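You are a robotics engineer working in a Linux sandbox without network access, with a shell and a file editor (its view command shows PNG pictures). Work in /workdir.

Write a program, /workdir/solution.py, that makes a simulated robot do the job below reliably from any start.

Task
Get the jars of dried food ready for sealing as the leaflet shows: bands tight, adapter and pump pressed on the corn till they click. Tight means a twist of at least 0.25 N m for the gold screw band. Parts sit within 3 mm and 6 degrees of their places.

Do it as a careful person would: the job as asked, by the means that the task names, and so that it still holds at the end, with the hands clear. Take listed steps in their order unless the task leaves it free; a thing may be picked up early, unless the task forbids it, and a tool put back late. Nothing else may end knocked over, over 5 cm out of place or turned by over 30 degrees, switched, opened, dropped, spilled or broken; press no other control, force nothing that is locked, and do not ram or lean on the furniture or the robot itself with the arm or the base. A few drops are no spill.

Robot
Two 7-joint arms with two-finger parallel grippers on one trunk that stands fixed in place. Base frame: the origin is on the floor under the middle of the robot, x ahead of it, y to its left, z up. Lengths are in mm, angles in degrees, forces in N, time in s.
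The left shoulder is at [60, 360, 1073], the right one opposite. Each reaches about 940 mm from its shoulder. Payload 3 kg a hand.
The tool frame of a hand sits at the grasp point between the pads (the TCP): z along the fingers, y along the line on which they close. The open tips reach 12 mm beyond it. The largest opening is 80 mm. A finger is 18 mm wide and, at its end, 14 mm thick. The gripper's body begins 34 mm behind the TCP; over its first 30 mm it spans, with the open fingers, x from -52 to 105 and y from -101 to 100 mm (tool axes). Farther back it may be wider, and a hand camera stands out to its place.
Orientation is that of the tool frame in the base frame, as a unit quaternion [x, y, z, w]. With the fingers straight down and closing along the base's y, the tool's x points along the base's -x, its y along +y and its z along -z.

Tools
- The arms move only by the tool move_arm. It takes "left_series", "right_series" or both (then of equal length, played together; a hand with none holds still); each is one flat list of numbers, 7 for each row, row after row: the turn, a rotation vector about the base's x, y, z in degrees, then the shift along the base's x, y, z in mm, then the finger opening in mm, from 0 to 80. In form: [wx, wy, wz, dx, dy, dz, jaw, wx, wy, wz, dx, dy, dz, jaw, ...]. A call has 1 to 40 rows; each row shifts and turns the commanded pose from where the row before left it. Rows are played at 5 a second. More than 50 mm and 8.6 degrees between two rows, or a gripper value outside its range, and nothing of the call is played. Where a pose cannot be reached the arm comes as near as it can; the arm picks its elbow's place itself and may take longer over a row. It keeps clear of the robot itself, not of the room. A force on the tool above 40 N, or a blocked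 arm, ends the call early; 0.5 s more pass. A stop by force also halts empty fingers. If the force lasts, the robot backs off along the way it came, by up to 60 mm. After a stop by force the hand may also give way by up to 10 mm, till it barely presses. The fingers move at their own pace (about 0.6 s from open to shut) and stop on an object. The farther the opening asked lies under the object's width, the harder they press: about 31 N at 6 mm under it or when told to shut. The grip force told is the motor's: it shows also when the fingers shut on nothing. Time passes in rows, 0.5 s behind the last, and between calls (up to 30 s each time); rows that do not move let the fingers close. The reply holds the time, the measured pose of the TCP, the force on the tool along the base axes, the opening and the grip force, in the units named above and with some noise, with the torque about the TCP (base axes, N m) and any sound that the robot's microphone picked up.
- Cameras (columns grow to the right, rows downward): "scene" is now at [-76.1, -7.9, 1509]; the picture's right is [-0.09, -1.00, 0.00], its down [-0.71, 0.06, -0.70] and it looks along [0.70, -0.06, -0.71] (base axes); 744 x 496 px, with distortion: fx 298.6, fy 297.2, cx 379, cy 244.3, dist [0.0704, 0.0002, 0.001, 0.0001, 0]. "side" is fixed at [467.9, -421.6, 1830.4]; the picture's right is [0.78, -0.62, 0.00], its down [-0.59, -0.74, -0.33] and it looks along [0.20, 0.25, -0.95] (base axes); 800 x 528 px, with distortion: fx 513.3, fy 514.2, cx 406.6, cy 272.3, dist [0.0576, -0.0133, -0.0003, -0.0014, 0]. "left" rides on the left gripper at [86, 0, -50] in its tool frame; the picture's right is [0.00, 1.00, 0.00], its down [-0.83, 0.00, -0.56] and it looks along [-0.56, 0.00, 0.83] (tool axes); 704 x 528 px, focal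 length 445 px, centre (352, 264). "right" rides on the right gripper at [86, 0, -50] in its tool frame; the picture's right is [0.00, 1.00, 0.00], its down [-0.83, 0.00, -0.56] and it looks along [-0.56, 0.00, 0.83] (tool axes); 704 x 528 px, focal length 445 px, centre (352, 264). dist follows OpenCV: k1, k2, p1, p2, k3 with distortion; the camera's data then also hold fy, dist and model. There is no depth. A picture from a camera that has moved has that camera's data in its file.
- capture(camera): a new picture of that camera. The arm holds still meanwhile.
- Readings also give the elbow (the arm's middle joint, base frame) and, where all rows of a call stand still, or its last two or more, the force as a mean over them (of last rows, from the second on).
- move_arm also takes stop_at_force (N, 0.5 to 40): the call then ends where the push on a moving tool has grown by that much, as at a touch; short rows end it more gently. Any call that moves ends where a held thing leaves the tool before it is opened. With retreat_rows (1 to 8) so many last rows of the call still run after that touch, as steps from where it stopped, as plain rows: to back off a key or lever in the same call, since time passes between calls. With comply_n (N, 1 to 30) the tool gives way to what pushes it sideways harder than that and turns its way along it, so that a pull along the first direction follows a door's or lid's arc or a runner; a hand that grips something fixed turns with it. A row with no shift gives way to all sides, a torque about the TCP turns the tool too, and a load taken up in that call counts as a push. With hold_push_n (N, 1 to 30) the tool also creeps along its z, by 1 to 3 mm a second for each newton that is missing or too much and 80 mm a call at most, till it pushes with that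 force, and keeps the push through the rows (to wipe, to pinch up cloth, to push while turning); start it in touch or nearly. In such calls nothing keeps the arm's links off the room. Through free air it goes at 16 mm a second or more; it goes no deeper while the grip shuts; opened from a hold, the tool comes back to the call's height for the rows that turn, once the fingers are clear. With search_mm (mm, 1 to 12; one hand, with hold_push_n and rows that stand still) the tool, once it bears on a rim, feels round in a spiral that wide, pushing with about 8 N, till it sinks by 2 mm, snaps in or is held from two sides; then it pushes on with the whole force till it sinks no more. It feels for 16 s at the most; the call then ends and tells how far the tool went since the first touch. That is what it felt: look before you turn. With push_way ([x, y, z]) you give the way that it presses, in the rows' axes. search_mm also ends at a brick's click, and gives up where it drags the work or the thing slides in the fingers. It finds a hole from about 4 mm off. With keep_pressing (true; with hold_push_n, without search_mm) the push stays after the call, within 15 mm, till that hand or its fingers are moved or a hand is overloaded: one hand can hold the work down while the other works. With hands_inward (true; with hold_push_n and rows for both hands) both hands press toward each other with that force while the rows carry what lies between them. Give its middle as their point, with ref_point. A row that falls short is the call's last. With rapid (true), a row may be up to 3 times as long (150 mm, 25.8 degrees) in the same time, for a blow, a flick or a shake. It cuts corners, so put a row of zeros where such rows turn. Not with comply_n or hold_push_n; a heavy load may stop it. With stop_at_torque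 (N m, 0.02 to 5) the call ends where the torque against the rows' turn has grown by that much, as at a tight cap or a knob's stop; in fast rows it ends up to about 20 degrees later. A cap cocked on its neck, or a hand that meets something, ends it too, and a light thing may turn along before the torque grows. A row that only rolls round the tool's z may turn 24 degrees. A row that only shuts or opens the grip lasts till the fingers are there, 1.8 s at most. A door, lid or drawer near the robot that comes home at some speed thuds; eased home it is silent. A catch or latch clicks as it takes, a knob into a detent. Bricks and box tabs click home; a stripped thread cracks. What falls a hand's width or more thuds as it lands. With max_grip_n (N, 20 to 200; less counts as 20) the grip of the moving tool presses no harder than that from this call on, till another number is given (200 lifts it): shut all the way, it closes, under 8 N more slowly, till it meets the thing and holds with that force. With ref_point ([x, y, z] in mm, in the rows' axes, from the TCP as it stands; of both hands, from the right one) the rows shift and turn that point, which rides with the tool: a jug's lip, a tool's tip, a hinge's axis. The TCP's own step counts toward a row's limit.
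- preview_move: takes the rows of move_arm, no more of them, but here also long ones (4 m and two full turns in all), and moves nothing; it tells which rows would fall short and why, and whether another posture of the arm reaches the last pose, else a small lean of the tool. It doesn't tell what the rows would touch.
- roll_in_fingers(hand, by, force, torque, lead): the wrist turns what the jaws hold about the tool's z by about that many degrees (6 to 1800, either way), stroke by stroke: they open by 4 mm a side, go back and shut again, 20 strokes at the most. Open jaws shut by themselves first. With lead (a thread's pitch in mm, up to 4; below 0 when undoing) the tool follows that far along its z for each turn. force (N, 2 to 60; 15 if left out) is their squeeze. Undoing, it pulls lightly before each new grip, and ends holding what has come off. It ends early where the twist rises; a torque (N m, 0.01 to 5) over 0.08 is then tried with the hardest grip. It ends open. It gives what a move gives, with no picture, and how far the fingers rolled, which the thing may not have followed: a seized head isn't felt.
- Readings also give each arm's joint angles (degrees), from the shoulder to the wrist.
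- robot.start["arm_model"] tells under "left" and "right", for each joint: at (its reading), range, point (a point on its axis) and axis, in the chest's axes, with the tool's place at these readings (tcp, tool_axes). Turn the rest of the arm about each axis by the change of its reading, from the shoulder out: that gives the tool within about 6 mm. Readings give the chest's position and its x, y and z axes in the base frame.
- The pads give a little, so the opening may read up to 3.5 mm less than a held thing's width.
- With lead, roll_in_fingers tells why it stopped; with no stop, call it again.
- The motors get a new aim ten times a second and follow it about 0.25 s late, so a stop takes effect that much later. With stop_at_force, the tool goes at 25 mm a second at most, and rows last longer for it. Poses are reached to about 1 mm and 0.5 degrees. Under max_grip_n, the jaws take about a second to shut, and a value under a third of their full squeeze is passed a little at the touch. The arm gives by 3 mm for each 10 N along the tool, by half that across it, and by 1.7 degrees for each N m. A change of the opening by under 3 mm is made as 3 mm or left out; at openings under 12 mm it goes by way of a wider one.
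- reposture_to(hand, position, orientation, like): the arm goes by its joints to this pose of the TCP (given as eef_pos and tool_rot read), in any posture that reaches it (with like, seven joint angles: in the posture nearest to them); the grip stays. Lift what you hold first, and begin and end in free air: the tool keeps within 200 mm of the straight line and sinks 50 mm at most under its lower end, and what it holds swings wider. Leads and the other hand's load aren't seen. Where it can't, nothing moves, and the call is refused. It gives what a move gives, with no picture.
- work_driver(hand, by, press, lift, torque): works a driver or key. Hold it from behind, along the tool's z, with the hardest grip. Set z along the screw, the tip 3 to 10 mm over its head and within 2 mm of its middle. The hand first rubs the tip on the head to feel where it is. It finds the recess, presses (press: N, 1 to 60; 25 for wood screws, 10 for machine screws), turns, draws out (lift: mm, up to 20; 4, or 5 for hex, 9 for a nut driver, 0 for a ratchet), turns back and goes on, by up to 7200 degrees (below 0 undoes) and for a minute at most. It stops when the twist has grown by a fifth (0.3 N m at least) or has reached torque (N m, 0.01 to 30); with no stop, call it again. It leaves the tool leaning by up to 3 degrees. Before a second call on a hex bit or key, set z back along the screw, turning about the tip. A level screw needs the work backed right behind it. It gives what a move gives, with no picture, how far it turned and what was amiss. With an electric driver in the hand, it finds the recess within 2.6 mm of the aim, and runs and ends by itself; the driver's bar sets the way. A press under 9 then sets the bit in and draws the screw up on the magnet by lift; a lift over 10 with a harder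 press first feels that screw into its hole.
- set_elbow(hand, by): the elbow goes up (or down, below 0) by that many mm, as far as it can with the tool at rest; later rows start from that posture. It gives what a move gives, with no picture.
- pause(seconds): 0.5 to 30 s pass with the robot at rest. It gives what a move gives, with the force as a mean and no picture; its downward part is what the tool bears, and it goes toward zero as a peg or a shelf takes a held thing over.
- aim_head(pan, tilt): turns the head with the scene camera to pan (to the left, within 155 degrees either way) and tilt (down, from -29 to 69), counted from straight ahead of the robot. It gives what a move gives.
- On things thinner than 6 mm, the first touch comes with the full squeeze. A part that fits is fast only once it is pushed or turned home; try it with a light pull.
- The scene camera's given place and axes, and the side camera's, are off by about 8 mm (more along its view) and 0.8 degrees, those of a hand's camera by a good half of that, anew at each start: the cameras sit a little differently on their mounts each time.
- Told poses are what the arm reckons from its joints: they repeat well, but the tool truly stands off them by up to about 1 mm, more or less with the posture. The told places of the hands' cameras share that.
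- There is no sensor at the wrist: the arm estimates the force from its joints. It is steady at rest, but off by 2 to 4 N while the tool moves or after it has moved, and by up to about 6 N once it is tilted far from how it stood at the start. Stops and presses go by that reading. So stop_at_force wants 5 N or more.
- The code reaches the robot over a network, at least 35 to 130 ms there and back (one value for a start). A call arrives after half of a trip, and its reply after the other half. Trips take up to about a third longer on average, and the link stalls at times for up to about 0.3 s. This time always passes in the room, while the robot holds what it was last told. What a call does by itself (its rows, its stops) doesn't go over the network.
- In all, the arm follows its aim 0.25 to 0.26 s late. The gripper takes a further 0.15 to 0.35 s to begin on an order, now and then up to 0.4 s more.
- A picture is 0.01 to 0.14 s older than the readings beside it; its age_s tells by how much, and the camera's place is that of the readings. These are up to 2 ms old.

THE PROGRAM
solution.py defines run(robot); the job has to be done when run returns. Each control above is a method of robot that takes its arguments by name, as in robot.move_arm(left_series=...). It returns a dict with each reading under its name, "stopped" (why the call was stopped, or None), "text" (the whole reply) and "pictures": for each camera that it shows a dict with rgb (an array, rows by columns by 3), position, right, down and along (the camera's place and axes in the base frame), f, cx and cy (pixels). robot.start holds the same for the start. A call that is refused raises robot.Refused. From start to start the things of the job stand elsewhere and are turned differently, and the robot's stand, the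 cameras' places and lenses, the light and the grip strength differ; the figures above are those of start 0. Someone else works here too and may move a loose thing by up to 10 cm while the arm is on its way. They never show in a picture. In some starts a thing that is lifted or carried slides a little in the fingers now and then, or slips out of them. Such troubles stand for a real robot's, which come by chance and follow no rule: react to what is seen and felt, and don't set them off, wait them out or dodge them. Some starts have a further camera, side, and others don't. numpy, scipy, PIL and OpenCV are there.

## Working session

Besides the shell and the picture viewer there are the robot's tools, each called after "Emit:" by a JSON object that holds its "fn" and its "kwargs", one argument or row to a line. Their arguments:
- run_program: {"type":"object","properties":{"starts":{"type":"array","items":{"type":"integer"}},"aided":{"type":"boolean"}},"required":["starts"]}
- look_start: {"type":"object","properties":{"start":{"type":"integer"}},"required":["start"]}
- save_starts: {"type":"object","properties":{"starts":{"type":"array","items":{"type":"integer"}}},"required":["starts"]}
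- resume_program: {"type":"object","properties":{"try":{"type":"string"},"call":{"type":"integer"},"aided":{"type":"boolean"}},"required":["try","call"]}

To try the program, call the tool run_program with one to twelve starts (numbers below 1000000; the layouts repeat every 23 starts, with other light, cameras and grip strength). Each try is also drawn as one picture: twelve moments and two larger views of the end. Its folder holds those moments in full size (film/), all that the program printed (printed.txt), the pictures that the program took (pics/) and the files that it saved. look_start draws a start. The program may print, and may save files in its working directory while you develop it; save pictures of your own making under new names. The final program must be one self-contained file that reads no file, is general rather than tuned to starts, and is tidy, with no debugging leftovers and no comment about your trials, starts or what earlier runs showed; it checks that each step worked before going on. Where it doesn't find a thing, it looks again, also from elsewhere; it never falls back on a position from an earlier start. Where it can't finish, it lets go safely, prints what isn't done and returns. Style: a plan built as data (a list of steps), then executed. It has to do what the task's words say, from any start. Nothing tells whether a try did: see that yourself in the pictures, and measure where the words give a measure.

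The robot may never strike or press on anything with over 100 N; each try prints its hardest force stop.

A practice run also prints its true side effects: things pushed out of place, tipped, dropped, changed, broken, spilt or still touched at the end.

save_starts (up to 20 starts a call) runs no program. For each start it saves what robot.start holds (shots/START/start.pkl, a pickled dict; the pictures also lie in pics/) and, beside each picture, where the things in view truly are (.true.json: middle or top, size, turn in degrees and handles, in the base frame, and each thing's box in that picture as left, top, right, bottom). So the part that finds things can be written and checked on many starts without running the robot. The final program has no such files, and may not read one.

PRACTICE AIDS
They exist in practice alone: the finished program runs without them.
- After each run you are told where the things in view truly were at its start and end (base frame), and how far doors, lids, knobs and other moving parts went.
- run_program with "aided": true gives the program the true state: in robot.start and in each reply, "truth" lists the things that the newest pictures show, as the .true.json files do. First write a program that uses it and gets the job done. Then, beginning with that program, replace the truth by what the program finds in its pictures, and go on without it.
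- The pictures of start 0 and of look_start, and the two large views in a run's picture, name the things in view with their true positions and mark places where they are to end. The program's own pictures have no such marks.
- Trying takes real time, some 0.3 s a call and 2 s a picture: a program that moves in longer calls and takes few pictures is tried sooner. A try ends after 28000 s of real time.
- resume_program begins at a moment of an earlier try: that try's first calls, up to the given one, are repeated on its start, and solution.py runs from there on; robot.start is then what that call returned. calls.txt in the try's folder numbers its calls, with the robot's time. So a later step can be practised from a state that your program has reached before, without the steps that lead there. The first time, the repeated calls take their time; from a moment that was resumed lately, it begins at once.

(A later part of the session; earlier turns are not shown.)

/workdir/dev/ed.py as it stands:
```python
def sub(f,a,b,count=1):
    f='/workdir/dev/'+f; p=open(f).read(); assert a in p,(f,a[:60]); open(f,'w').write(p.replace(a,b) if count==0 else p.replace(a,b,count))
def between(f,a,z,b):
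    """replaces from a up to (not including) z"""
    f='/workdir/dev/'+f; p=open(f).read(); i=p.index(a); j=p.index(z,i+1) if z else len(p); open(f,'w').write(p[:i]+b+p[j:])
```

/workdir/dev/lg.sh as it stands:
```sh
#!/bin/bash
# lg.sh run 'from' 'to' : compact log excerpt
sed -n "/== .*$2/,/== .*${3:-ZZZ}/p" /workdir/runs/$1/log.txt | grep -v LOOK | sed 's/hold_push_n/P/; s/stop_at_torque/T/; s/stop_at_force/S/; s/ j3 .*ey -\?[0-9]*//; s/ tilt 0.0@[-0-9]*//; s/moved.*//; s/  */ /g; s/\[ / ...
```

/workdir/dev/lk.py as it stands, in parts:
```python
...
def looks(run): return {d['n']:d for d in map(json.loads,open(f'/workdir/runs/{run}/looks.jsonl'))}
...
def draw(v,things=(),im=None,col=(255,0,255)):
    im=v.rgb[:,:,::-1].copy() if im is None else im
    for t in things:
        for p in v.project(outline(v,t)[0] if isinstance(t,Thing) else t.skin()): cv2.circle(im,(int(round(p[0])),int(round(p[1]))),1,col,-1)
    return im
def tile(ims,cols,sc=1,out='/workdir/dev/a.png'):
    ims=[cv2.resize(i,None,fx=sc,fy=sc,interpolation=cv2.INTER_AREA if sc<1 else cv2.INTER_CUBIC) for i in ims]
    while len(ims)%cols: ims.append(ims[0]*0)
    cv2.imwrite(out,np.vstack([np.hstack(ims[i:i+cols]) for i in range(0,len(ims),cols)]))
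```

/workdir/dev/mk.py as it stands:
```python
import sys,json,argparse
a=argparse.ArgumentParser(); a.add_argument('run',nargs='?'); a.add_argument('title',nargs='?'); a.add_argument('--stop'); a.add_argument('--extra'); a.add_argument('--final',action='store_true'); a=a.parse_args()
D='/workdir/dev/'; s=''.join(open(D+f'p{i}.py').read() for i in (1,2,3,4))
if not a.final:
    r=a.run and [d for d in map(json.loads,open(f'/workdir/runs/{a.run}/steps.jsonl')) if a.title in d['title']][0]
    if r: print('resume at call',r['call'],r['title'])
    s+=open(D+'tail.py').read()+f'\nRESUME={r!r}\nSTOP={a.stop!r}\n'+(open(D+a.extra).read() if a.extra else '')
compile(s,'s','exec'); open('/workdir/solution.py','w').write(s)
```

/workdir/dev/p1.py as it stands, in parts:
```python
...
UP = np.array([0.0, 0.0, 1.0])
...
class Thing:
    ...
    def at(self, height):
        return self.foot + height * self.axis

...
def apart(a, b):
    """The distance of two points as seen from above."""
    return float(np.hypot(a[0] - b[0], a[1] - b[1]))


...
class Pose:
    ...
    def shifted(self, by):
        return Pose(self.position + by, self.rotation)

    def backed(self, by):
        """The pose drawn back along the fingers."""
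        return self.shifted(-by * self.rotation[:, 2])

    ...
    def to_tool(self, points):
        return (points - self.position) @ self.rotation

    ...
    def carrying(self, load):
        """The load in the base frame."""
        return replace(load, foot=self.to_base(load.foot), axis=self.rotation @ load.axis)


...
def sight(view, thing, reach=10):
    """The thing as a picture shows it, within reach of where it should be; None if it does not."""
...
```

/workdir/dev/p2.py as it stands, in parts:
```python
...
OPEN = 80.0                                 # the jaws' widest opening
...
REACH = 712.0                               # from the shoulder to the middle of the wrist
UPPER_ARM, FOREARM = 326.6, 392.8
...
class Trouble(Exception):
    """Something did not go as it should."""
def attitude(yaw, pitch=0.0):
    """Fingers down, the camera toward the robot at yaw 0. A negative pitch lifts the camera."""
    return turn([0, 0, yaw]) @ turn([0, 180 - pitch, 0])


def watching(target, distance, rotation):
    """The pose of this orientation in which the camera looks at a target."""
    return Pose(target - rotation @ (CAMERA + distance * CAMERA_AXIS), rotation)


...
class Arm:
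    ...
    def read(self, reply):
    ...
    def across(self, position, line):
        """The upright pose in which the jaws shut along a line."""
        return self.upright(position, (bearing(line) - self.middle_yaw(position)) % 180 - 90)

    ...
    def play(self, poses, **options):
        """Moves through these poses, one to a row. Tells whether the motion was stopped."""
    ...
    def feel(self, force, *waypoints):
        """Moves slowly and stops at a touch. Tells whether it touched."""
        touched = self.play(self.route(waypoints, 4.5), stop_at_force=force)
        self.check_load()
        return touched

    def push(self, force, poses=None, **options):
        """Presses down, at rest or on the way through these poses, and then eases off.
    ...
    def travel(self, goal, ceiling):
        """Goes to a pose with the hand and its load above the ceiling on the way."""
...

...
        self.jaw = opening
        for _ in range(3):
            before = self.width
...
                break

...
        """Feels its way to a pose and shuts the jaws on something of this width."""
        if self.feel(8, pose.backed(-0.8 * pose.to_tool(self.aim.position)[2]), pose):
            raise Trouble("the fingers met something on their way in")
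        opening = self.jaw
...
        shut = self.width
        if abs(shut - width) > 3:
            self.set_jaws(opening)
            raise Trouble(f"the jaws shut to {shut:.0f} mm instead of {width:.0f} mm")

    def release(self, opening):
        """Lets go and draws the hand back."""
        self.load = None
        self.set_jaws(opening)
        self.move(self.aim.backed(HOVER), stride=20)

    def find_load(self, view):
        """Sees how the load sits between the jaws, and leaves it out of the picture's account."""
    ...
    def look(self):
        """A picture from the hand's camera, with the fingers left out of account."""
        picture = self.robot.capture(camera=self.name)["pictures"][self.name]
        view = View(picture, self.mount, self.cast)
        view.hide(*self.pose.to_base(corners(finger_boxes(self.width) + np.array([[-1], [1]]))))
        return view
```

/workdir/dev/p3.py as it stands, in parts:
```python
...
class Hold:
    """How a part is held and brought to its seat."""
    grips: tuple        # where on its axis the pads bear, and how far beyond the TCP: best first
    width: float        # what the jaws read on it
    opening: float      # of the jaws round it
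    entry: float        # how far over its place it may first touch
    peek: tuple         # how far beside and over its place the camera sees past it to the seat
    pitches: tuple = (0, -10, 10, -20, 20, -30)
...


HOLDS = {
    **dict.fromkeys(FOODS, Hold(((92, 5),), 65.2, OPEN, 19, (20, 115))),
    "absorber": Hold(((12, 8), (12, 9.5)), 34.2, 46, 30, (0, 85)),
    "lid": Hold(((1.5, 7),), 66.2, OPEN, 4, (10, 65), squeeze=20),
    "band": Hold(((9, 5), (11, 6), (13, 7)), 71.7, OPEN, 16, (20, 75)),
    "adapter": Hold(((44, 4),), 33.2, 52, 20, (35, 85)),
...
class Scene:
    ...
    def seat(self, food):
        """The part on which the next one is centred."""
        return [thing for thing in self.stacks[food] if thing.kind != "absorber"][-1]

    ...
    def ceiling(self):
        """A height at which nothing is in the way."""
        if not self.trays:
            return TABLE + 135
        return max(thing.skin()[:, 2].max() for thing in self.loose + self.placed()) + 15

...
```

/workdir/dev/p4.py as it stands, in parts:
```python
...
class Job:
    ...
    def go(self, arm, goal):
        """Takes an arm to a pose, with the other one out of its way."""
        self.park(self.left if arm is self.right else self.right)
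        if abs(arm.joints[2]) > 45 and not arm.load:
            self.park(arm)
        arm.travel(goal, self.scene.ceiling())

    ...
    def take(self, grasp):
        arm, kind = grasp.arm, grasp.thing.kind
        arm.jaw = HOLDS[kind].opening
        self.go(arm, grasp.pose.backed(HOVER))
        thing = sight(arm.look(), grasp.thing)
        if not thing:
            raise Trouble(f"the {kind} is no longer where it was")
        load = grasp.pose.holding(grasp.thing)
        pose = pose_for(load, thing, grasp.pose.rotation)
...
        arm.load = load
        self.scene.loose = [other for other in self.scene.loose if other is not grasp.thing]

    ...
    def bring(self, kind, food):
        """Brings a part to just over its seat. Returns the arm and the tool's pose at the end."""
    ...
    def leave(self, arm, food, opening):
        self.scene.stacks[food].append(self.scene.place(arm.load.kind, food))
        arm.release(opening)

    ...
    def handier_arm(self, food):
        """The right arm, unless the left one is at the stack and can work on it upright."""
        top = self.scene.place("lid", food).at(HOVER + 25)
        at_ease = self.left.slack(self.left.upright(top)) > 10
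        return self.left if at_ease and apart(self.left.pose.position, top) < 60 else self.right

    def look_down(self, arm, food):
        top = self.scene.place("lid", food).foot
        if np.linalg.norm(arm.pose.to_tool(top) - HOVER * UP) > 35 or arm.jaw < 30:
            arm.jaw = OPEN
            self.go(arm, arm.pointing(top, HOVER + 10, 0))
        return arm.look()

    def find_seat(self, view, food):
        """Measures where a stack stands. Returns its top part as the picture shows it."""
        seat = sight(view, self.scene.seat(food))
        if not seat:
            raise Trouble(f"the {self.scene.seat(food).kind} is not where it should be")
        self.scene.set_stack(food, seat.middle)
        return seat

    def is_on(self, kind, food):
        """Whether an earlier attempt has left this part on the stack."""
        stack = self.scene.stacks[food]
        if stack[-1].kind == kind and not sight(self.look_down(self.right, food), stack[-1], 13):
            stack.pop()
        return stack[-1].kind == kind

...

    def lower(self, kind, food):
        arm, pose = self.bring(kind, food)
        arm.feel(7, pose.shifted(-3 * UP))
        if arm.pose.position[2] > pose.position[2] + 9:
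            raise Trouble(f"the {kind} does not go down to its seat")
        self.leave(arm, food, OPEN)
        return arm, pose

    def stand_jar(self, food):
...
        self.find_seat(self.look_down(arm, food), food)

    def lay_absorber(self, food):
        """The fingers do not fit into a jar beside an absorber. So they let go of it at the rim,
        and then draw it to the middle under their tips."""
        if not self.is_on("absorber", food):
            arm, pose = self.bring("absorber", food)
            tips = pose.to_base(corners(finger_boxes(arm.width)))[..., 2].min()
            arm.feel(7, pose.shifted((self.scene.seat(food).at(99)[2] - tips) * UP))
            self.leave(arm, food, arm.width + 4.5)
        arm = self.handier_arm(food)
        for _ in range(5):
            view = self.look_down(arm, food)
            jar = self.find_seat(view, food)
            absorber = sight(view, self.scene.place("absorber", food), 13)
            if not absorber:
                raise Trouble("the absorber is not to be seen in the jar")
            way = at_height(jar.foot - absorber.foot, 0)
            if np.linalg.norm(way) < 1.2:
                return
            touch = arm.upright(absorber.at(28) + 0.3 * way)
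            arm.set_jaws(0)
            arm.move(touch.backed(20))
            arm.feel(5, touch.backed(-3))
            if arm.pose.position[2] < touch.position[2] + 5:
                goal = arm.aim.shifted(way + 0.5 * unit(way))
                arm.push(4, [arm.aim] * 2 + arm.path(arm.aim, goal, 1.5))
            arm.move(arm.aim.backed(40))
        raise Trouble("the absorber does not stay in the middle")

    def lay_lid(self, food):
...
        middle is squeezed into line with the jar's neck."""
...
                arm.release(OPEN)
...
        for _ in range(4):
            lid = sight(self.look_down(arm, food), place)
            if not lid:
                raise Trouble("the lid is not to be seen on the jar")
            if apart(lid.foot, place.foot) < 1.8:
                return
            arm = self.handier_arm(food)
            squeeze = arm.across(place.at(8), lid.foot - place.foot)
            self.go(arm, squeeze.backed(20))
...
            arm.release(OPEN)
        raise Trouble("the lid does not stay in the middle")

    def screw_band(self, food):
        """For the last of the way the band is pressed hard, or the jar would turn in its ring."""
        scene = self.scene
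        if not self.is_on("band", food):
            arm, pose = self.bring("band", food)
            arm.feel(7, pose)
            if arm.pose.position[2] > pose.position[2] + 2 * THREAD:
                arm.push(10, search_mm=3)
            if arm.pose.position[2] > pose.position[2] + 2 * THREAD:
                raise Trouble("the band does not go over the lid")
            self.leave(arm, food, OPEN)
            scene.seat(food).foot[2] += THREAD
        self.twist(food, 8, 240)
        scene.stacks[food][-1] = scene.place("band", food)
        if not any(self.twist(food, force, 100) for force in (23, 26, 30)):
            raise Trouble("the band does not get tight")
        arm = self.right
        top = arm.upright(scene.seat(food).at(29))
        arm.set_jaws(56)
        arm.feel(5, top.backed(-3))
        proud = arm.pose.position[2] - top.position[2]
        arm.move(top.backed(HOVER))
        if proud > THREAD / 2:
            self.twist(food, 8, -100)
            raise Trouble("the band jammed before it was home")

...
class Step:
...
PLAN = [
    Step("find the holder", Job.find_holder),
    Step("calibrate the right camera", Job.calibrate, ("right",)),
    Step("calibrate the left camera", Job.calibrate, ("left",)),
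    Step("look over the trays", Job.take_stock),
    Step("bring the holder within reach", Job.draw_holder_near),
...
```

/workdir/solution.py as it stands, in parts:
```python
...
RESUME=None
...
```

Emit:
{"fn": "resume_program", "kwargs": {
  "try": "020_start22",
  "call": 211,
  "aided": true
}}

```text
start 22: the program ran to its end; ended at 414 s after 14 calls; force stops 0; side effects: none; picture: runs/023_start22/film.png
truly, at the start (base frame, mm): jar holder middle [821.0, -160.0, 758.0], turned -176.0 degrees; jar of dried corn middle [641.0, 35.0, 793.0], turned -90.0 degrees; oxygen absorber middle [645.0, 223.0, 752.0], turned 82.0 degrees; gold jar lid middle [621.0, -374.0, 758.0], turned -86.0 degrees; jar of dried peas middle [641.0, 135.0, 793.0], turned -90.0 degrees; oxygen absorber middle [700.0, 240.0, 752.0], turned -90.0 degrees; gold jar lid middle [628.0, -473.0, 758.0], turned -86.0 degrees; jar of dried carrots middle [745.0, 35.0, 793.0], turned -90.0 degrees; oxygen absorber middle [759.0, 253.0, 752.0], turned -10.0 degrees; gold jar lid middle [724.0, -366.0, 758.0], turned -86.0 degrees; jar of dried beets middle [745.0, 135.0, 793.0], turned -90.0 degrees; oxygen absorber middle [873.0, 252.0, 752.0], turned 110.0 degrees; gold jar lid middle [732.0, -465.0, 758.0], turned -86.0 degrees; gold screw band middle [636.0, -573.0, 753.0], turned -86.0 degrees; gold screw band middle [740.0, -565.0, 753.0], turned -86.0 degrees; gold screw band middle [860.0, -511.0, 753.0], turned -137.0 degrees
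truly, at the end (base frame, mm): jar holder middle [647.0, -148.0, 758.0], turned -176.0 degrees; jar of dried corn middle [586.0, -97.0, 808.0], turned -79.0 degrees; gold jar lid middle [621.0, -374.0, 758.0], turned -86.0 degrees; jar of dried peas middle [700.0, -90.0, 808.0], turned -120.0 degrees; oxygen absorber middle [586.0, -98.0, 835.0], turned 0.0 degrees; gold jar lid middle [581.0, -99.0, 858.0], turned -74.0 degrees; jar of dried carrots middle [709.0, -205.0, 808.0], turned -140.0 degrees; oxygen absorber middle [709.0, -206.0, 835.0], turned -150.0 degrees; gold jar lid middle [724.0, -366.0, 758.0], turned -86.0 degrees; jar of dried beets middle [595.0, -212.0, 808.0], turned -160.0 degrees; oxygen absorber middle [595.0, -212.0, 835.0], turned 110.0 degrees; gold jar lid middle [701.0, -90.0, 857.0], turned -85.0 degrees; gold screw band middle [636.0, -573.0, 753.0], turned -86.0 degrees; gold screw band middle [740.0, -565.0, 753.0], turned -86.0 degrees; gold screw band middle [860.0, -511.0, 753.0], turned -137.0 degrees; teal jar adapter middle [829.0, -373.0, 769.0], turned -86.0 degrees
[589. -99. 859.] [586.4 -97.1 866.8] [-2.3 -0.5  2.2]
[ 590. -100.  862.] [587.1 -96.8 864.6] [-2.8 -2.1  9.1]
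[581. -99. 858.] [585.8 -97.8 853.4] [-1.2 -0.9  3.2]
[581. -99. 858.] [586.3 -97.2 852.6] [ 0.1 -0.1  3.1]
[581. -99. 858.] [586.4 -97.2 848.7] [-0.6  0.3  1.9]
[581. -99. 858.] [586.2 -97.3 848.6] [-0.7  0.2  1.9]
[581. -99. 858.] [585.6 -98.1 907. ] [ 1.8  1.3 -0.5]
```

```bash
cd /workdir/dev; python - <<'E'
from ed import *
between('p2.py','    def set_jaws(','    def release(','''    def set_jaws(self, opening, **options):
        self.jaw = opening
        for _ in range(3):
            before = self.width
            self.play([self.aim] * 2, **options)
            if abs(self.width - opening) < 2 or abs(self.width - before) < 0.6:
                break

    def grip(self, pose, width, squeeze=FULL_SQUEEZE):
        """Feels its way to a pose and shuts the jaws on something of this width."""
        if self.feel(8, pose.backed(-0.8 * pose.to_tool(self.aim.position)[2]), pose):
            raise Trouble("the fingers met something on their way in")
        opening = self.jaw
        self.set_jaws(0, max_grip_n=squeeze)
        shut = self.width
        if abs(shut - width) > 3:
            self.set_jaws(opening)
            raise Trouble(f"the jaws shut to {shut:.0f} mm instead of {width:.0f} mm")

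''')
sub('p2.py','REACH = 712.0 ','FULL_SQUEEZE = 200                          # as a limit of the grip, this lifts it\nREACH = 712.0 ')
sub('p3.py','''    pitches: tuple = (0, -10, 10, -20, 20, -30)
''','''    pitches: tuple = (0, -10, 10, -20, 20, -30)
    squeeze: float = FULL_SQUEEZE
''')
sub('p3.py','''65.7, OPEN, 4, (10, 65)),''','''66.2, OPEN, 4, (10, 65), squeeze=20),''')
sub('p4.py','''        arm.grip(pose, HOLDS[kind].width)
''','''        arm.grip(pose, HOLDS[kind].width, HOLDS[kind].squeeze)
''')
between('p4.py','    def lower(','    def lay_absorber(','''    def lower(self, kind, food):
        arm, pose = self.bring(kind, food)
        arm.feel(7, pose.shifted(-3 * UP))
        if arm.pose.position[2] > pose.position[2] + 9:
            raise Trouble(f"the {kind} does not go down to its seat")
        self.leave(arm, food, OPEN)
        return arm, pose

    def stand_jar(self, food):
        arm = self.right if self.is_on(food, food) else self.lower(food, food)[0]
        self.find_seat(self.look_down(arm, food), food)

''')
between('p4.py','    def lay_lid(','    def screw_band(','''    def lay_lid(self, food):
        """A lid that clings to a pad is stripped off on the jar's rim. One that lies off the
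        middle is squeezed into line with the jar's neck."""
        arm, hold = self.right, HOLDS["lid"]
        if not self.is_on("lid", food):
            arm, pose = self.lower("lid", food)
            if not sight(arm.look(), self.scene.seat(food)):
                arm.set_jaws(hold.width + 7)
                arm.feel(20, pose.shifted(-12 * UP))
                arm.release(OPEN)
        place = self.scene.seat(food)
        for _ in range(4):
            lid = sight(self.look_down(arm, food), place)
            if not lid:
                raise Trouble("the lid is not to be seen on the jar")
            if apart(lid.foot, place.foot) < 1.8:
                return
            arm = self.handier_arm(food)
            squeeze = arm.across(place.at(8), lid.foot - place.foot)
            self.go(arm, squeeze.backed(20))
            arm.grip(squeeze, hold.width, hold.squeeze)
            arm.release(OPEN)
        raise Trouble("the lid does not stay in the middle")

''')
E
python mk.py
```

```text
(no output)
```

Emit:
{"fn": "run_program", "kwargs": {
  "starts": [0,7,1],
  "aided": true
}}

```text
start 0: the program ran to its end; ended at 1089 s after 486 calls; force stops 0; side effects: none; picture: runs/024_start0/film.png
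truly, at the start (base frame, mm): jar holder middle [724.0, -129.0, 758.0], turned -1.0 degrees; jar of dried corn middle [591.0, 85.0, 793.0], turned -90.0 degrees; oxygen absorber middle [580.0, 290.0, 752.0], turned -90.0 degrees; gold jar lid middle [591.0, -325.0, 758.0], turned -90.0 degrees; jar of dried peas middle [571.0, 185.0, 793.0], turned -165.0 degrees; oxygen absorber middle [668.0, 317.0, 752.0], turned -152.0 degrees; gold jar lid middle [591.0, -425.0, 758.0], turned -90.0 degrees; jar of dried carrots middle [695.0, 85.0, 793.0], turned -90.0 degrees; oxygen absorber middle [770.0, 214.0, 752.0], turned 8.0 degrees; gold jar lid middle [695.0, -325.0, 758.0], turned -90.0 degrees; jar of dried beets middle [695.0, 185.0, 793.0], turned -90.0 degrees; oxygen absorber middle [884.0, 197.0, 748.0], turned -153.0 degrees; gold jar lid middle [695.0, -425.0, 758.0], turned -90.0 degrees; gold screw band middle [591.0, -525.0, 753.0], turned -90.0 degrees; gold screw band middle [695.0, -525.0, 753.0], turned -90.0 degrees; gold screw band middle [801.0, -437.0, 753.0], turned -80.0 degrees
truly, at the end (base frame, mm): jar holder middle [681.0, -111.0, 758.0], turned -2.0 degrees; jar of dried corn middle [736.0, -167.0, 808.0], turned -81.0 degrees; oxygen absorber middle [735.0, -167.0, 835.0], turned 90.0 degrees; gold jar lid middle [740.0, -53.0, 857.0], turned -165.0 degrees; jar of dried peas middle [622.0, -163.0, 808.0], turned -11.0 degrees; oxygen absorber middle [627.0, -48.0, 835.0], turned 2.0 degrees; gold jar lid middle [736.0, -167.0, 857.0], turned -79.0 degrees; jar of dried carrots middle [627.0, -48.0, 808.0], turned 14.0 degrees; oxygen absorber middle [623.0, -163.0, 835.0], turned 162.0 degrees; gold jar lid middle [627.0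, -48.0, 857.0], turned -55.0 degrees; jar of dried beets middle [741.0, -53.0, 808.0], turned -146.0 degrees; oxygen absorber middle [741.0, -52.0, 835.0], turned 50.0 degrees; gold jar lid middle [622.0, -163.0, 857.0], turned 104.0 degrees; gold screw band middle [741.0, -53.0, 852.0], turned -91.0 degrees; gold screw band middle [622.0, -163.0, 852.0], turned 168.0 degrees; gold screw band middle [627.0, -48.0, 852.0], turned 117.0 degrees
stand the beets in the holder: the beets is no longer where it was
screw a band on the carrots: the band does not get tight

start 7: the program ran to its end; ended at 451 s after 206 calls; force stops 0; side effects: none; picture: runs/024_start7/film.png
truly, at the start (base frame, mm): jar holder middle [729.0, -15.0, 758.0], turned -84.0 degrees; jar of dried corn middle [656.0, 214.0, 793.0], turned 98.0 degrees; oxygen absorber middle [603.0, 429.0, 752.0], turned -6.0 degrees; gold jar lid middle [651.0, -216.0, 758.0], turned -90.0 degrees; jar of dried peas middle [646.0, 317.0, 793.0], turned 43.0 degrees; oxygen absorber middle [673.0, 406.0, 752.0], turned -102.0 degrees; gold jar lid middle [650.0, -316.0, 758.0], turned -90.0 degrees; jar of dried carrots middle [753.0, 201.0, 793.0], turned -88.0 degrees; oxygen absorber middle [770.0, 407.0, 752.0], turned -88.0 degrees; gold jar lid middle [755.0, -217.0, 758.0], turned -90.0 degrees; jar of dried beets middle [749.0, 301.0, 793.0], turned -88.0 degrees; oxygen absorber middle [882.0, 325.0, 752.0], turned -136.0 degrees; gold jar lid middle [754.0, -317.0, 758.0], turned -90.0 degrees; gold screw band middle [650.0, -416.0, 753.0], turned -90.0 degrees; gold screw band middle [754.0, -417.0, 753.0], turned -90.0 degrees; gold screw band middle [858.0, -418.0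, 753.0], turned -90.0 degrees
truly, at the end (base frame, mm): jar holder middle [680.0, -20.0, 758.0], turned -83.0 degrees; jar of dried corn middle [632.0, -83.0, 808.0], turned 18.0 degrees; oxygen absorber middle [734.0, 44.0, 835.0], turned -14.0 degrees; gold jar lid middle [651.0, -216.0, 758.0], turned -90.0 degrees; jar of dried peas middle [618.0, 30.0, 808.0], turned 13.0 degrees; oxygen absorber middle [632.0, -83.0, 835.0], turned -74.0 degrees; gold jar lid middle [650.0, -316.0, 758.0], turned -90.0 degrees; jar of dried carrots middle [733.0, 45.0, 808.0], turned -8.0 degrees; oxygen absorber middle [618.0, 30.0, 835.0], turned -37.0 degrees; gold jar lid middle [755.0, -217.0, 758.0], turned -90.0 degrees; jar of dried beets middle [746.0, -69.0, 808.0], turned -87.0 degrees; oxygen absorber middle [882.0, 325.0, 752.0], turned -136.0 degrees; gold jar lid middle [754.0, -317.0, 758.0], turned -90.0 degrees; gold screw band middle [650.0, -416.0, 753.0], turned -90.0 degrees; gold screw band middle [754.0, -417.0, 753.0], turned -90.0 degrees; gold screw band middle [858.0, -418.0, 753.0], turned -90.0 degrees
lay an absorber on the beets: the absorber is out of reach
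lay an absorber on the beets: the absorber is out of reach
lay an absorber on the beets: the absorber is out of reach
Not done: lay an absorber on the beets, and the 10 steps after it.

start 1: the program ran to its end; ended at 821 s after 396 calls; force stops 0; side effects: none; picture: runs/024_start1/film.png
truly, at the start (base frame, mm): jar holder middle [738.0, -176.0, 758.0], turned -87.0 degrees; jar of dried corn middle [591.0, 35.0, 793.0], turned -90.0 degrees; oxygen absorber middle [510.0, 96.0, 748.0], turned -87.0 degrees; gold jar lid middle [572.0, -377.0, 758.0], turned -89.0 degrees; jar of dried peas middle [591.0, 135.0, 793.0], turned -90.0 degrees; oxygen absorber middle [633.0, 250.0, 752.0], turned -117.0 degrees; gold jar lid middle [573.0, -477.0, 758.0], turned -89.0 degrees; jar of dried carrots middle [695.0, 35.0, 793.0], turned -90.0 degrees; oxygen absorber middle [749.0, 207.0, 752.0], turned -87.0 degrees; gold jar lid middle [676.0, -376.0, 758.0], turned -89.0 degrees; jar of dried beets middle [695.0, 135.0, 793.0], turned -90.0 degrees; oxygen absorber middle [830.0, 243.0, 752.0], turned -145.0 degrees; gold jar lid middle [677.0, -476.0, 758.0], turned -89.0 degrees; gold screw band middle [574.0, -577.0, 753.0], turned -89.0 degrees; gold screw band middle [678.0, -576.0, 753.0], turned -89.0 degrees; gold screw band middle [780.0, -527.0, 753.0], turned -7.0 degrees
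truly, at the end (base frame, mm): jar holder middle [637.0, -155.0, 758.0], turned -87.0 degrees; jar of dried corn middle [586.0, -215.0, 808.0], turned -36.0 degrees; oxygen absorber middle [694.0, -94.0, 835.0], turned -126.0 degrees; gold jar lid middle [702.0, -209.0, 857.0], turned -90.0 degrees; jar of dried peas middle [580.0, -101.0, 808.0], turned -115.0 degrees; oxygen absorber middle [585.0, -215.0, 835.0], turned -158.0 degrees; gold jar lid middle [586.0, -215.0, 857.0], turned -72.0 degrees; jar of dried carrots middle [693.0, -95.0, 808.0], turned -60.0 degrees; gold jar lid middle [693.0, -95.0, 857.0], turned -159.0 degrees; jar of dried beets middle [702.0, -210.0, 808.0], turned 110.0 degrees; oxygen absorber middle [702.0, -210.0, 835.0], turned 135.0 degrees; gold jar lid middle [580.0, -101.0, 857.0], turned -71.0 degrees; gold screw band middle [574.0, -577.0, 753.0], turned -89.0 degrees; gold screw band middle [678.0, -576.0, 753.0], turned -89.0 degrees; gold screw band middle [580.0, -101.0, 852.0], turned 113.0 degrees; teal jar adapter middle [780.0, -390.0, 769.0], turned -89.0 degrees
screw a band on the peas: the band does not get tight
screw a band on the peas: the band does not get tight
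screw a band on the peas: the band jammed before it was home
Not done: screw a band on the peas, and the 5 steps after it.
```

View /workdir/runs/024_start0/film.png

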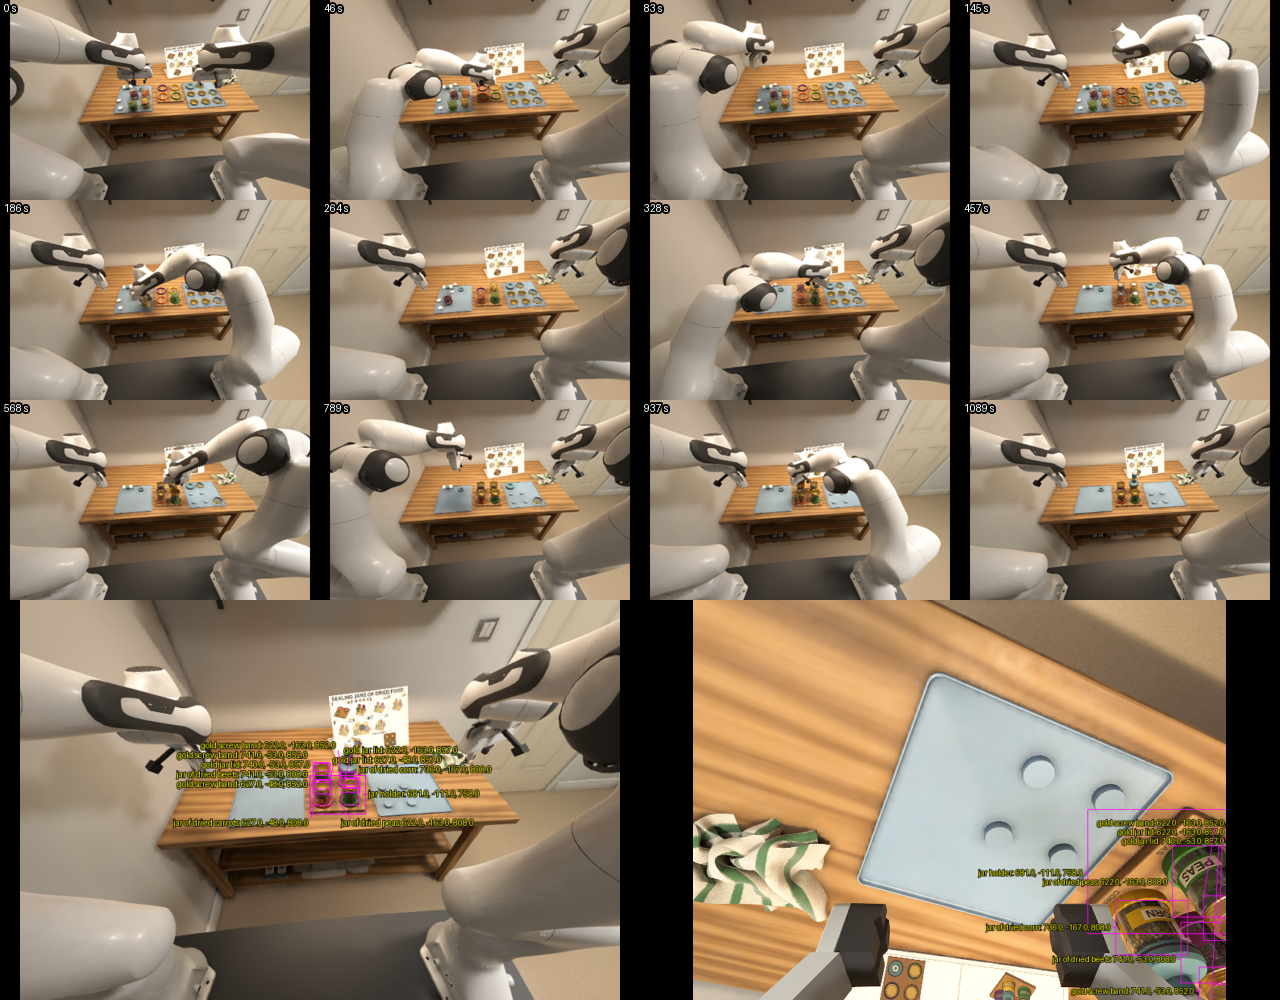

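```bash
cd /workdir; bash dev/lg.sh 024_start0 'press the adapter'
```

```text
== press the adapter on the corn (call 452)
 grasp 8 ('right', ([799.6, -340.6, 769.9]), 'lean 0 roll -6')
 #453 1006s r move11 [799.5 -341.6 858.7] F [0 1 0] Tz 0.01 w 52.1 
 sight adapter [800.3 -339.7 768. ] tilt 0.6@-141 e1.03 c1.00 
 #455 1010s r move17 S=8 [799.5 -340. 789.6] F [0 1 0] Tz 0.10 w 52.1 
 #456 1012s r move2 max_grip_n=200 [799.6 -340. 789.6] F [0 1 0] Tz 0.11 w 33.0 
 #457 1012s r move2 max_grip_n=200 [799.6 -340. 789.6] F [0 1 0] Tz 0.10 w 33.0 
 #458 1016s r move12 [753.8 -136.6 972.5] F [0 2 -1] Tz -0.03 w 32.5 
 load [-0.4 -0.4 3.3] pitch -0.5 adapter [754.2 -136.5 950.7] tilt 0.4@2 e0.95 c0.69 
 sight lid [736.8 -167.3 857.2] e0.87 c0.88 err [0.8 0.7 0.2] 
 #460 1017s r move5 [736.6 -167. 912.7] F [1 1 -1] Tz 0.03 w 32.5 
 #461 1019s r move6 S=7 [736.4 -167.1 895.8] F [2 2 -3] Tz -0.03 w 32.5 row 6 (right): TOUCH as was asked; the command
 #462 1022s r move8 P=16 [736.3 -167.2 892. ] F [0 1 15] Tz -0.01 w 32.5 
 #463 1023s r move3 [736.6 -167.1 892. ] F [0 0 4] Tz -0.02 w 32.5 
 #464 1025s r move8 P=23 [736.1 -167.2 887.3] F [1 0 17] Tz 0.02 w 32.5 heard: snap
 #465 1026s r move4 [735.8 -167.3 886.9] F [2 0 0] Tz -0.08 w 32.5 
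 #466 1028s r move2 [735.7 -167.2 885.9] F [1 0 0] Tz -0.05 w 51.5 
 #467 1029s r move4 [735. -167.7 951. ] F [0 0 -1] Tz 0.08 w 51.5 
== press the pump into the adapter (call 467)
 grasp 130 ('left', ([832.2, 252.4, 764.1]), 'lean 36 roll 144')
 #468 1033s r move15 [529.3 -549. 1039.8] F [2 2 0] Tz 0.05 w 51.5 
 #469 1040s l move28 [815. 319.9 820. ] F [0 0 -1] Tz -0.05 w 49.3 
 sight pump [831.5 254.1 766.3] tilt 89.9@97 e1.01 c0.83 
 #471 1044s l move15 S=8 [826.7 285.7 768.8] F [1 1 0] Tz 0.02 w 49.3 
 #472 1046s l move2 max_grip_n=200 [826.2 285. 768.8] F [1 0 0] Tz 0.02 w 39.5 
 #473 1047s l move2 max_grip_n=200 [826.2 285. 768.8] F [1 1 0] Tz 0.05 w 39.5 
 #474 1055s l move36 [736.5 -165.9 984.6] F [2 2 -3] Tz -0.16 w 39.5 
 load [1.6 -0.2 3.6] pitch -54.4 pump [735.9 -168.4 951.3] tilt 1.0@56 e0.67 c0.52 
 sight adapter [735.6 -166.9 864.7] e0.88 c0.52 
 #476 1056s l move2 [735.8 -165.2 979.5] F [1 1 -3] Tz -0.01 w 39.5 
 #477 1058s l move4 S=7 [735.4 -165.9 974.2] F [2 1 -2] Tz -0.13 w 39.5 row 4 (left): TOUCH as was asked; the commande
 #478 1072s l move8 P=12 search_mm=4 [735. -161.5 964.6] F [1 1 0] Tz -0.15 w 39.2 row 8 (left): it sank and bears again, or is h
 #479 1074s l move8 P=16 [734.4 -160.3 964.1] F [1 0 15] Tz -0.30 w 39.2 
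 #480 1075s l move3 [734.8 -161.4 964.4] F [2 2 3] Tz -0.13 w 39.2 
 #481 1078s l move8 P=23 [734.3 -160.2 963.1] F [4 -1 22] Tz -0.05 w 39.2 heard: snap
 #482 1079s l move4 [735.2 -160.9 962.9] F [2 1 4] Tz 0.01 w 39.2 
 #483 1081s l move2 [735.2 -160.9 962.9] F [1 2 -1] Tz -0.05 w 49.3 
 #484 1083s l move4 [733.3 -108.5 998. ] F [1 1 -2] Tz -0.12 w 49.3 
== take the hands clear (call 484)
 #485 1087s l move17 [529.9 333.5 1040.7] F [-1 0 1] Tz 0.04 w 49.3 
 #486 1089s l repo0 [529.6 333.9 1040.6] F [-1 0 -1] Tz 0.15 w 49.3 
```

```bash
cd /workdir; cd dev; python - <<'E'
exec(open('lk.py').read())
ims=[]
for n in (470,475):
    job,arm,v=look('024_start0',n)
    if n==470: t=[sight(v,[t for t in job.scene.loose if t.kind=='pump'][0])]
    else:
        arm.find_load(v); t=[arm.pose.carrying(arm.load),sight(v,job.scene.seat('corn'))]
    ims.append(draw(v,t))
tile(ims,2)
E
bash lg.sh 024_start1 'band on the peas' | grep -v 'survey\|holder\|move[0-9]* \[' | head -50
```

```text
== screw a band on the peas (call 223)
 grasp 11 ('right', ([778.6, -527.9, 752.9]), 'lean 0 roll -2')
 sight band [780. -527.4 752.9] e0.73 c1.00 err [-0. -0.4 -0.1] 
 #226 429s r move15 S=8 [779.7 -527.4 758.8] F [2 -2 2] Tz 0.09 w 80.1 
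 #227 431s r move2 max_grip_n=200 [779.8 -527.4 758.9] F [2 -3 2] Tz 0.09 w 72.0 
 #228 432s r move2 max_grip_n=200 [779.8 -527.4 758.9] F [2 -2 2] Tz 0.07 w 72.0 
 load [0.1 0. 5. ] pitch 0.6 band [592.3 -85.3 926.9] tilt 0.6@-138 e0.82 c0.31 err [0.3 -0.3 0.9]
 sight lid [579.5 -101. 857.2] e0.84 c0.98 err [0.5 -0. 0.2] 
 #232 439s r move5 S=7 [579.5 -100.1 872.9] F [0 -1 -2] Tz 0.10 w 72.0 row 4 (right): TOUCH as was asked; the command
 #233 457s r move8 P=10 search_mm=3 [580. -99.2 861.8] F [0 -5 8] Tz 0.07 w 72.0 
 sight band [579.8 -99.6 855.2] tilt 0.9@115 e0.89 c0.11 err [0.8 0.4 -0.8] 
 #239 468s r move15 S=8 [579.3 -101.4 860.9] F [0 -1 0] Tz -0.09 w 80.1 
 #240 470s r move2 max_grip_n=200 [579.7 -101.3 861. ] F [0 0 0] Tz -0.11 w 71.1 
 #241 471s r move2 max_grip_n=200 [579.7 -101.3 861. ] F [0 0 0] Tz -0.11 w 71.1 
 #242 476s r move25 P=8 T=0.38 [580.9 -101.1 856.4] F [-2 -4 10] Tz -0.15 w 71.1 
 sight band [580.9 -101.5 851.5] e0.80 c0.11 err [0.9 -0.5 -0.5] 
 #248 487s r move15 S=8 [580.2 -101. 856.4] F [2 -2 1] Tz -0.14 w 80.1 
 #249 488s r move2 max_grip_n=200 [580.3 -101.1 856.5] F [2 -2 1] Tz -0.14 w 71.4 
 #250 489s r move2 max_grip_n=200 [580.3 -101.1 856.5] F [2 -2 1] Tz -0.14 w 71.4 
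 #251 495s r move25 P=23 T=0.38 [580. -101.6 853.1] F [1 -2 23] Tz 0.10 w 71.1 
 sight band [580.2 -102.5 851.5] e0.79 c0.11 err [1.2 -0.5 -0.5] 
 #257 506s r move15 S=8 [579.1 -100.8 856.5] F [1 -2 0] Tz -0.03 w 80.1 
 #258 508s r move2 max_grip_n=200 [579.2 -100.9 856.6] F [2 -2 0] Tz -0.06 w 71.7 
 #259 508s r move2 max_grip_n=200 [579.2 -100.9 856.6] F [2 -2 0] Tz -0.06 w 71.7 
 #260 515s r move25 P=26 T=0.38 [580.1 -102.3 853. ] F [0 -4 25] Tz 0.17 w 71.4 
 sight band [578.9 -102.5 851.5] e0.79 c0.11 err [0.9 -0.5 -0.5] 
 #266 526s r move15 S=8 [580. -100.1 856.8] F [1 -1 0] Tz -0.01 w 80.1 
 #267 528s r move2 max_grip_n=200 [580. -100.1 855.9] F [1 -1 0] Tz -0.05 w 72.0 
 #268 529s r move2 max_grip_n=200 [580. -100.1 855.9] F [1 -1 0] Tz -0.04 w 72.0 
 #269 535s r move25 P=30 T=0.38 [579.9 -102.7 853.1] F [1 -4 30] Tz 0.21 w 72.0 
 !! TROUBLE the band does not get tight
 sight band [579. -101.4 851.5] e0.90 c0.11 err [1. -0.4 -0.5] 
 sight lid [585.7 -215.7 857.2] e1.08 c0.90 err [-0.3 -0.7 0.2] 
 sight lid [694.3 -94.2 857.2] e1.02 c1.00 err [1.3 0.8 0.2] 
 sight lid [703.1 -209.7 857.2] e1.02 c0.60 err [1.1 -0.7 0.2] 
 #276 552s r repo0 [530.6 -596.1 1040.3] F [0 0 -1] Tz -0.18 w 80.1 
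 #279 558s r repo0 [530.6 -595.6 1040.5] F [1 -1 0] Tz 0.14 w 80.1 
 #282 563s r repo0 [530.6 -595.7 1040.5] F [1 -1 -1] Tz 0.10 w 80.1 
 #285 568s r repo0 [530.5 -595.7 1040.5] F [1 0 0] Tz 0.04 w 80.1 
 sight band [578.4 -101.1 851.5] e0.75 c0.11 err [0.4 -0.1 -0.5] 
 sight band [578.5 -101.2 851.5] e0.75 c0.11 err [0.5 -0.2 -0.5] 
 #301 610s r move15 S=8 [580. -101.6 856.6] F [0 -1 1] Tz 0.08 w 80.1 
 #302 611s r move2 max_grip_n=200 [579.9 -101.3 856.7] F [1 0 1] Tz 0.06 w 70.5 
 #303 612s r move2 max_grip_n=200 [579.9 -101.3 856.7] F [1 0 1] Tz 0.09 w 70.5 
 #304 618s r move25 P=8 T=0.38 [579.5 -101.1 856.4] F [2 0 7] Tz 0.10 w 70.5 
 sight band [580.8 -102.8 851.5] e0.79 c0.11 err [0.8 -0.8 -0.5] 
 #310 628s r move15 S=8 [579.7 -101.7 855.5] F [-1 0 0] Tz 0.24 w 80.1 
 #311 630s r move2 max_grip_n=200 [579.9 -102. 855.3] F [-1 0 0] Tz 0.23 w 71.1 
 #312 631s r move2 max_grip_n=200 [579.9 -102. 855.3] F [-1 0 0] Tz 0.23 w 71.1 
 #313 637s r move25 P=23 T=0.38 [579.3 -102. 852.9] F [2 -1 22] Tz 0.20 w 70.8 
```

View /workdir/dev/a.png

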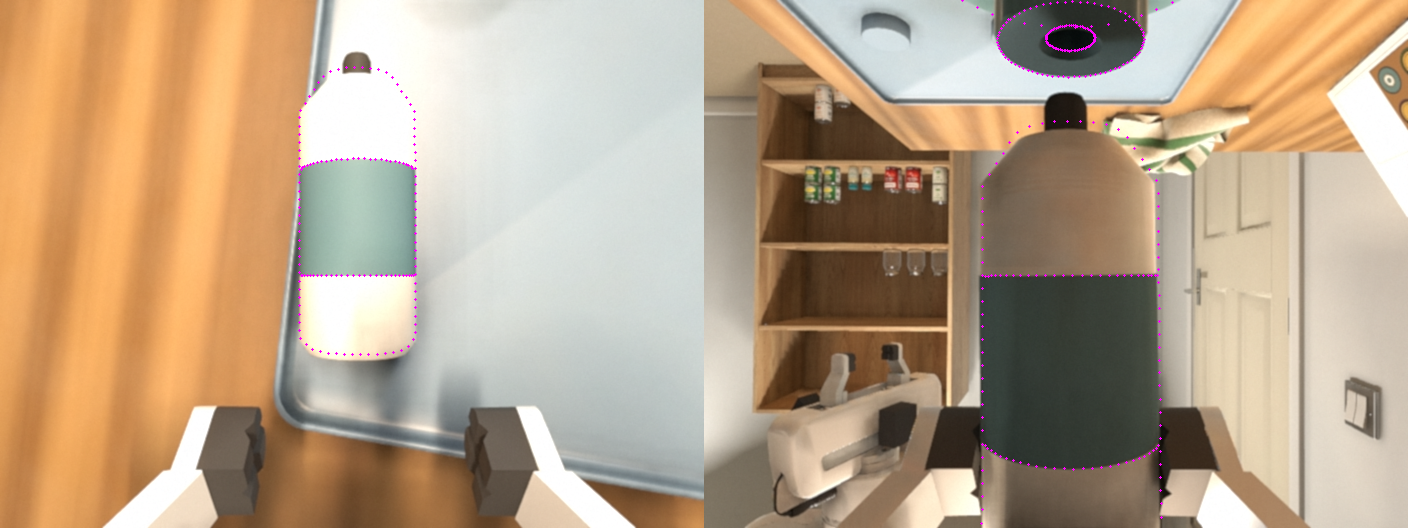

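```bash
cd /workdir/dev; cat > x3.py <<'E'
ATTEMPTS=1
def exp(job):
    r=job.right
    arm,pose=job.bring('pump','corn'); top=job.scene.place('pump','corn').at(30)
    r.jaw=OPEN; r.travel(watching(top,290,attitude(0,25)),job.scene.ceiling()); r.look(); arm.look()
    arm.feel(7,pose); r.look(); arm.look()
    arm.push(12); r.look(); arm.look()
    if arm.pose.position[2]>pose.position[2]+7: arm.push(12,search_mm=4)
    arm.push(24); r.look(); arm.look()
    job.leave(arm,'corn',49); r.look(); arm.look()
PLAN[:]=[Step(RESUME['title'],exp)]
E
python mk.py 024_start0 'press the pump' --extra x3.py
```

```text
resume at call 467 press the pump into the adapter
```

Emit:
{"fn": "resume_program", "kwargs": {
  "try": "024_start0",
  "call": 467,
  "aided": true
}}

```text
start 0: the program ran to its end; ended at 1074 s after 27 calls; force stops 0; side effects: none; picture: runs/025_start0/film.png
truly, at the start (base frame, mm): jar holder middle [724.0, -129.0, 758.0], turned -1.0 degrees; jar of dried corn middle [591.0, 85.0, 793.0], turned -90.0 degrees; oxygen absorber middle [580.0, 290.0, 752.0], turned -90.0 degrees; gold jar lid middle [591.0, -325.0, 758.0], turned -90.0 degrees; jar of dried peas middle [571.0, 185.0, 793.0], turned -165.0 degrees; oxygen absorber middle [668.0, 317.0, 752.0], turned -152.0 degrees; gold jar lid middle [591.0, -425.0, 758.0], turned -90.0 degrees; jar of dried carrots middle [695.0, 85.0, 793.0], turned -90.0 degrees; oxygen absorber middle [770.0, 214.0, 752.0], turned 8.0 degrees; gold jar lid middle [695.0, -325.0, 758.0], turned -90.0 degrees; jar of dried beets middle [695.0, 185.0, 793.0], turned -90.0 degrees; oxygen absorber middle [884.0, 197.0, 748.0], turned -153.0 degrees; gold jar lid middle [695.0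, -425.0, 758.0], turned -90.0 degrees; gold screw band middle [591.0, -525.0, 753.0], turned -90.0 degrees; gold screw band middle [695.0, -525.0, 753.0], turned -90.0 degrees; gold screw band middle [801.0, -437.0, 753.0], turned -80.0 degrees
truly, at the end (base frame, mm): jar holder middle [681.0, -111.0, 758.0], turned -2.0 degrees; jar of dried corn middle [736.0, -167.0, 808.0], turned -81.0 degrees; oxygen absorber middle [736.0, -167.0, 835.0], turned 90.0 degrees; gold jar lid middle [740.0, -53.0, 857.0], turned -165.0 degrees; jar of dried peas middle [622.0, -163.0, 808.0], turned -11.0 degrees; oxygen absorber middle [627.0, -48.0, 835.0], turned 2.0 degrees; gold jar lid middle [736.0, -167.0, 857.0], turned -80.0 degrees; jar of dried carrots middle [627.0, -48.0, 808.0], turned 14.0 degrees; oxygen absorber middle [623.0, -163.0, 835.0], turned 162.0 degrees; gold jar lid middle [627.0, -48.0, 857.0], turned -55.0 degrees; jar of dried beets middle [741.0, -53.0, 808.0], turned -146.0 degrees; oxygen absorber middle [741.0, -52.0, 835.0], turned 50.0 degrees; gold jar lid middle [622.0, -163.0, 857.0], turned 104.0 degrees; gold screw band middle [741.0, -53.0, 852.0], turned -91.0 degrees; gold screw band middle [622.0, -163.0, 852.0], turned 168.0 degrees; gold screw band middle [627.0, -48.0, 852.0], turned 117.0 degrees
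```

```bash
cd /workdir/dev; bash lg.sh 025_start0 'press the pump' | tail -14; python - <<'E'
exec(open('lk.py').read())
L=looks('025_start0'); print([(n,d['arm'][0]) for n,d in L.items()])
ims=[]
for n in [n for n,d in L.items() if d['arm']=='right']:
    job,arm,v=look('025_start0',n)
    ims.append(draw(v,[job.scene.place('pump','corn')])[120:370,295:415])
tile(ims,5,2.4)
E
```

```text
 #472 1046s l move2 max_grip_n=200 [827.8 286. 769.6] F [1 0 0] Tz 0.02 w 39.5 
 #473 1047s l move2 max_grip_n=200 [827.8 286. 769.6] F [1 0 0] Tz 0.02 w 39.5 
 #474 1055s l move36 [738.2 -165.6 984.7] F [2 2 -3] Tz -0.10 w 39.2 
 load [1.6 -0.2 4.3] pitch -54.7 pump [737.8 -168.4 950.9] tilt 0.6@42 e1.11 c0.50 
 sight adapter [735.6 -167.1 864.7] e0.88 c0.51 
 #476 1056s l move2 [735.9 -164.1 980.1] F [1 2 -2] Tz -0.02 w 39.2 
 #477 1060s r move14 [587.4 -166.7 1050.7] F [1 1 0] Tz -0.02 w 79.5 
 #480 1062s l move4 S=7 [736. -163.5 965.1] F [0 2 2] Tz 0.03 w 39.2 
 #483 1064s l move8 P=12 [735.5 -162.8 964.6] F [0 1 11] Tz -0.19 w 39.2 
 #484 1066s l move3 [735.7 -163. 965. ] F [0 1 2] Tz -0.19 w 39.2 
 #487 1068s l move8 P=24 [735.5 -161. 963.3] F [1 2 23] Tz 0.01 w 39.2 heard: snap
 #488 1070s l move5 [736.2 -162.4 963.5] F [1 3 4] Tz -0.13 w 39.2 
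 #491 1073s l move2 [736.2 -162.2 963.3] F [1 2 -2] Tz -0.16 w 49.3 
 #492 1074s l move4 [735.8 -110.9 997.5] F [1 1 -2] Tz -0.17 w 49.3 
[(470, 'l'), (475, 'l'), (478, 'r'), (479, 'l'), (481, 'r'), (482, 'l'), (485, 'r'), (486, 'l'), (489, 'r'), (490, 'l'), (493, 'r'), (494, 'l')]
```

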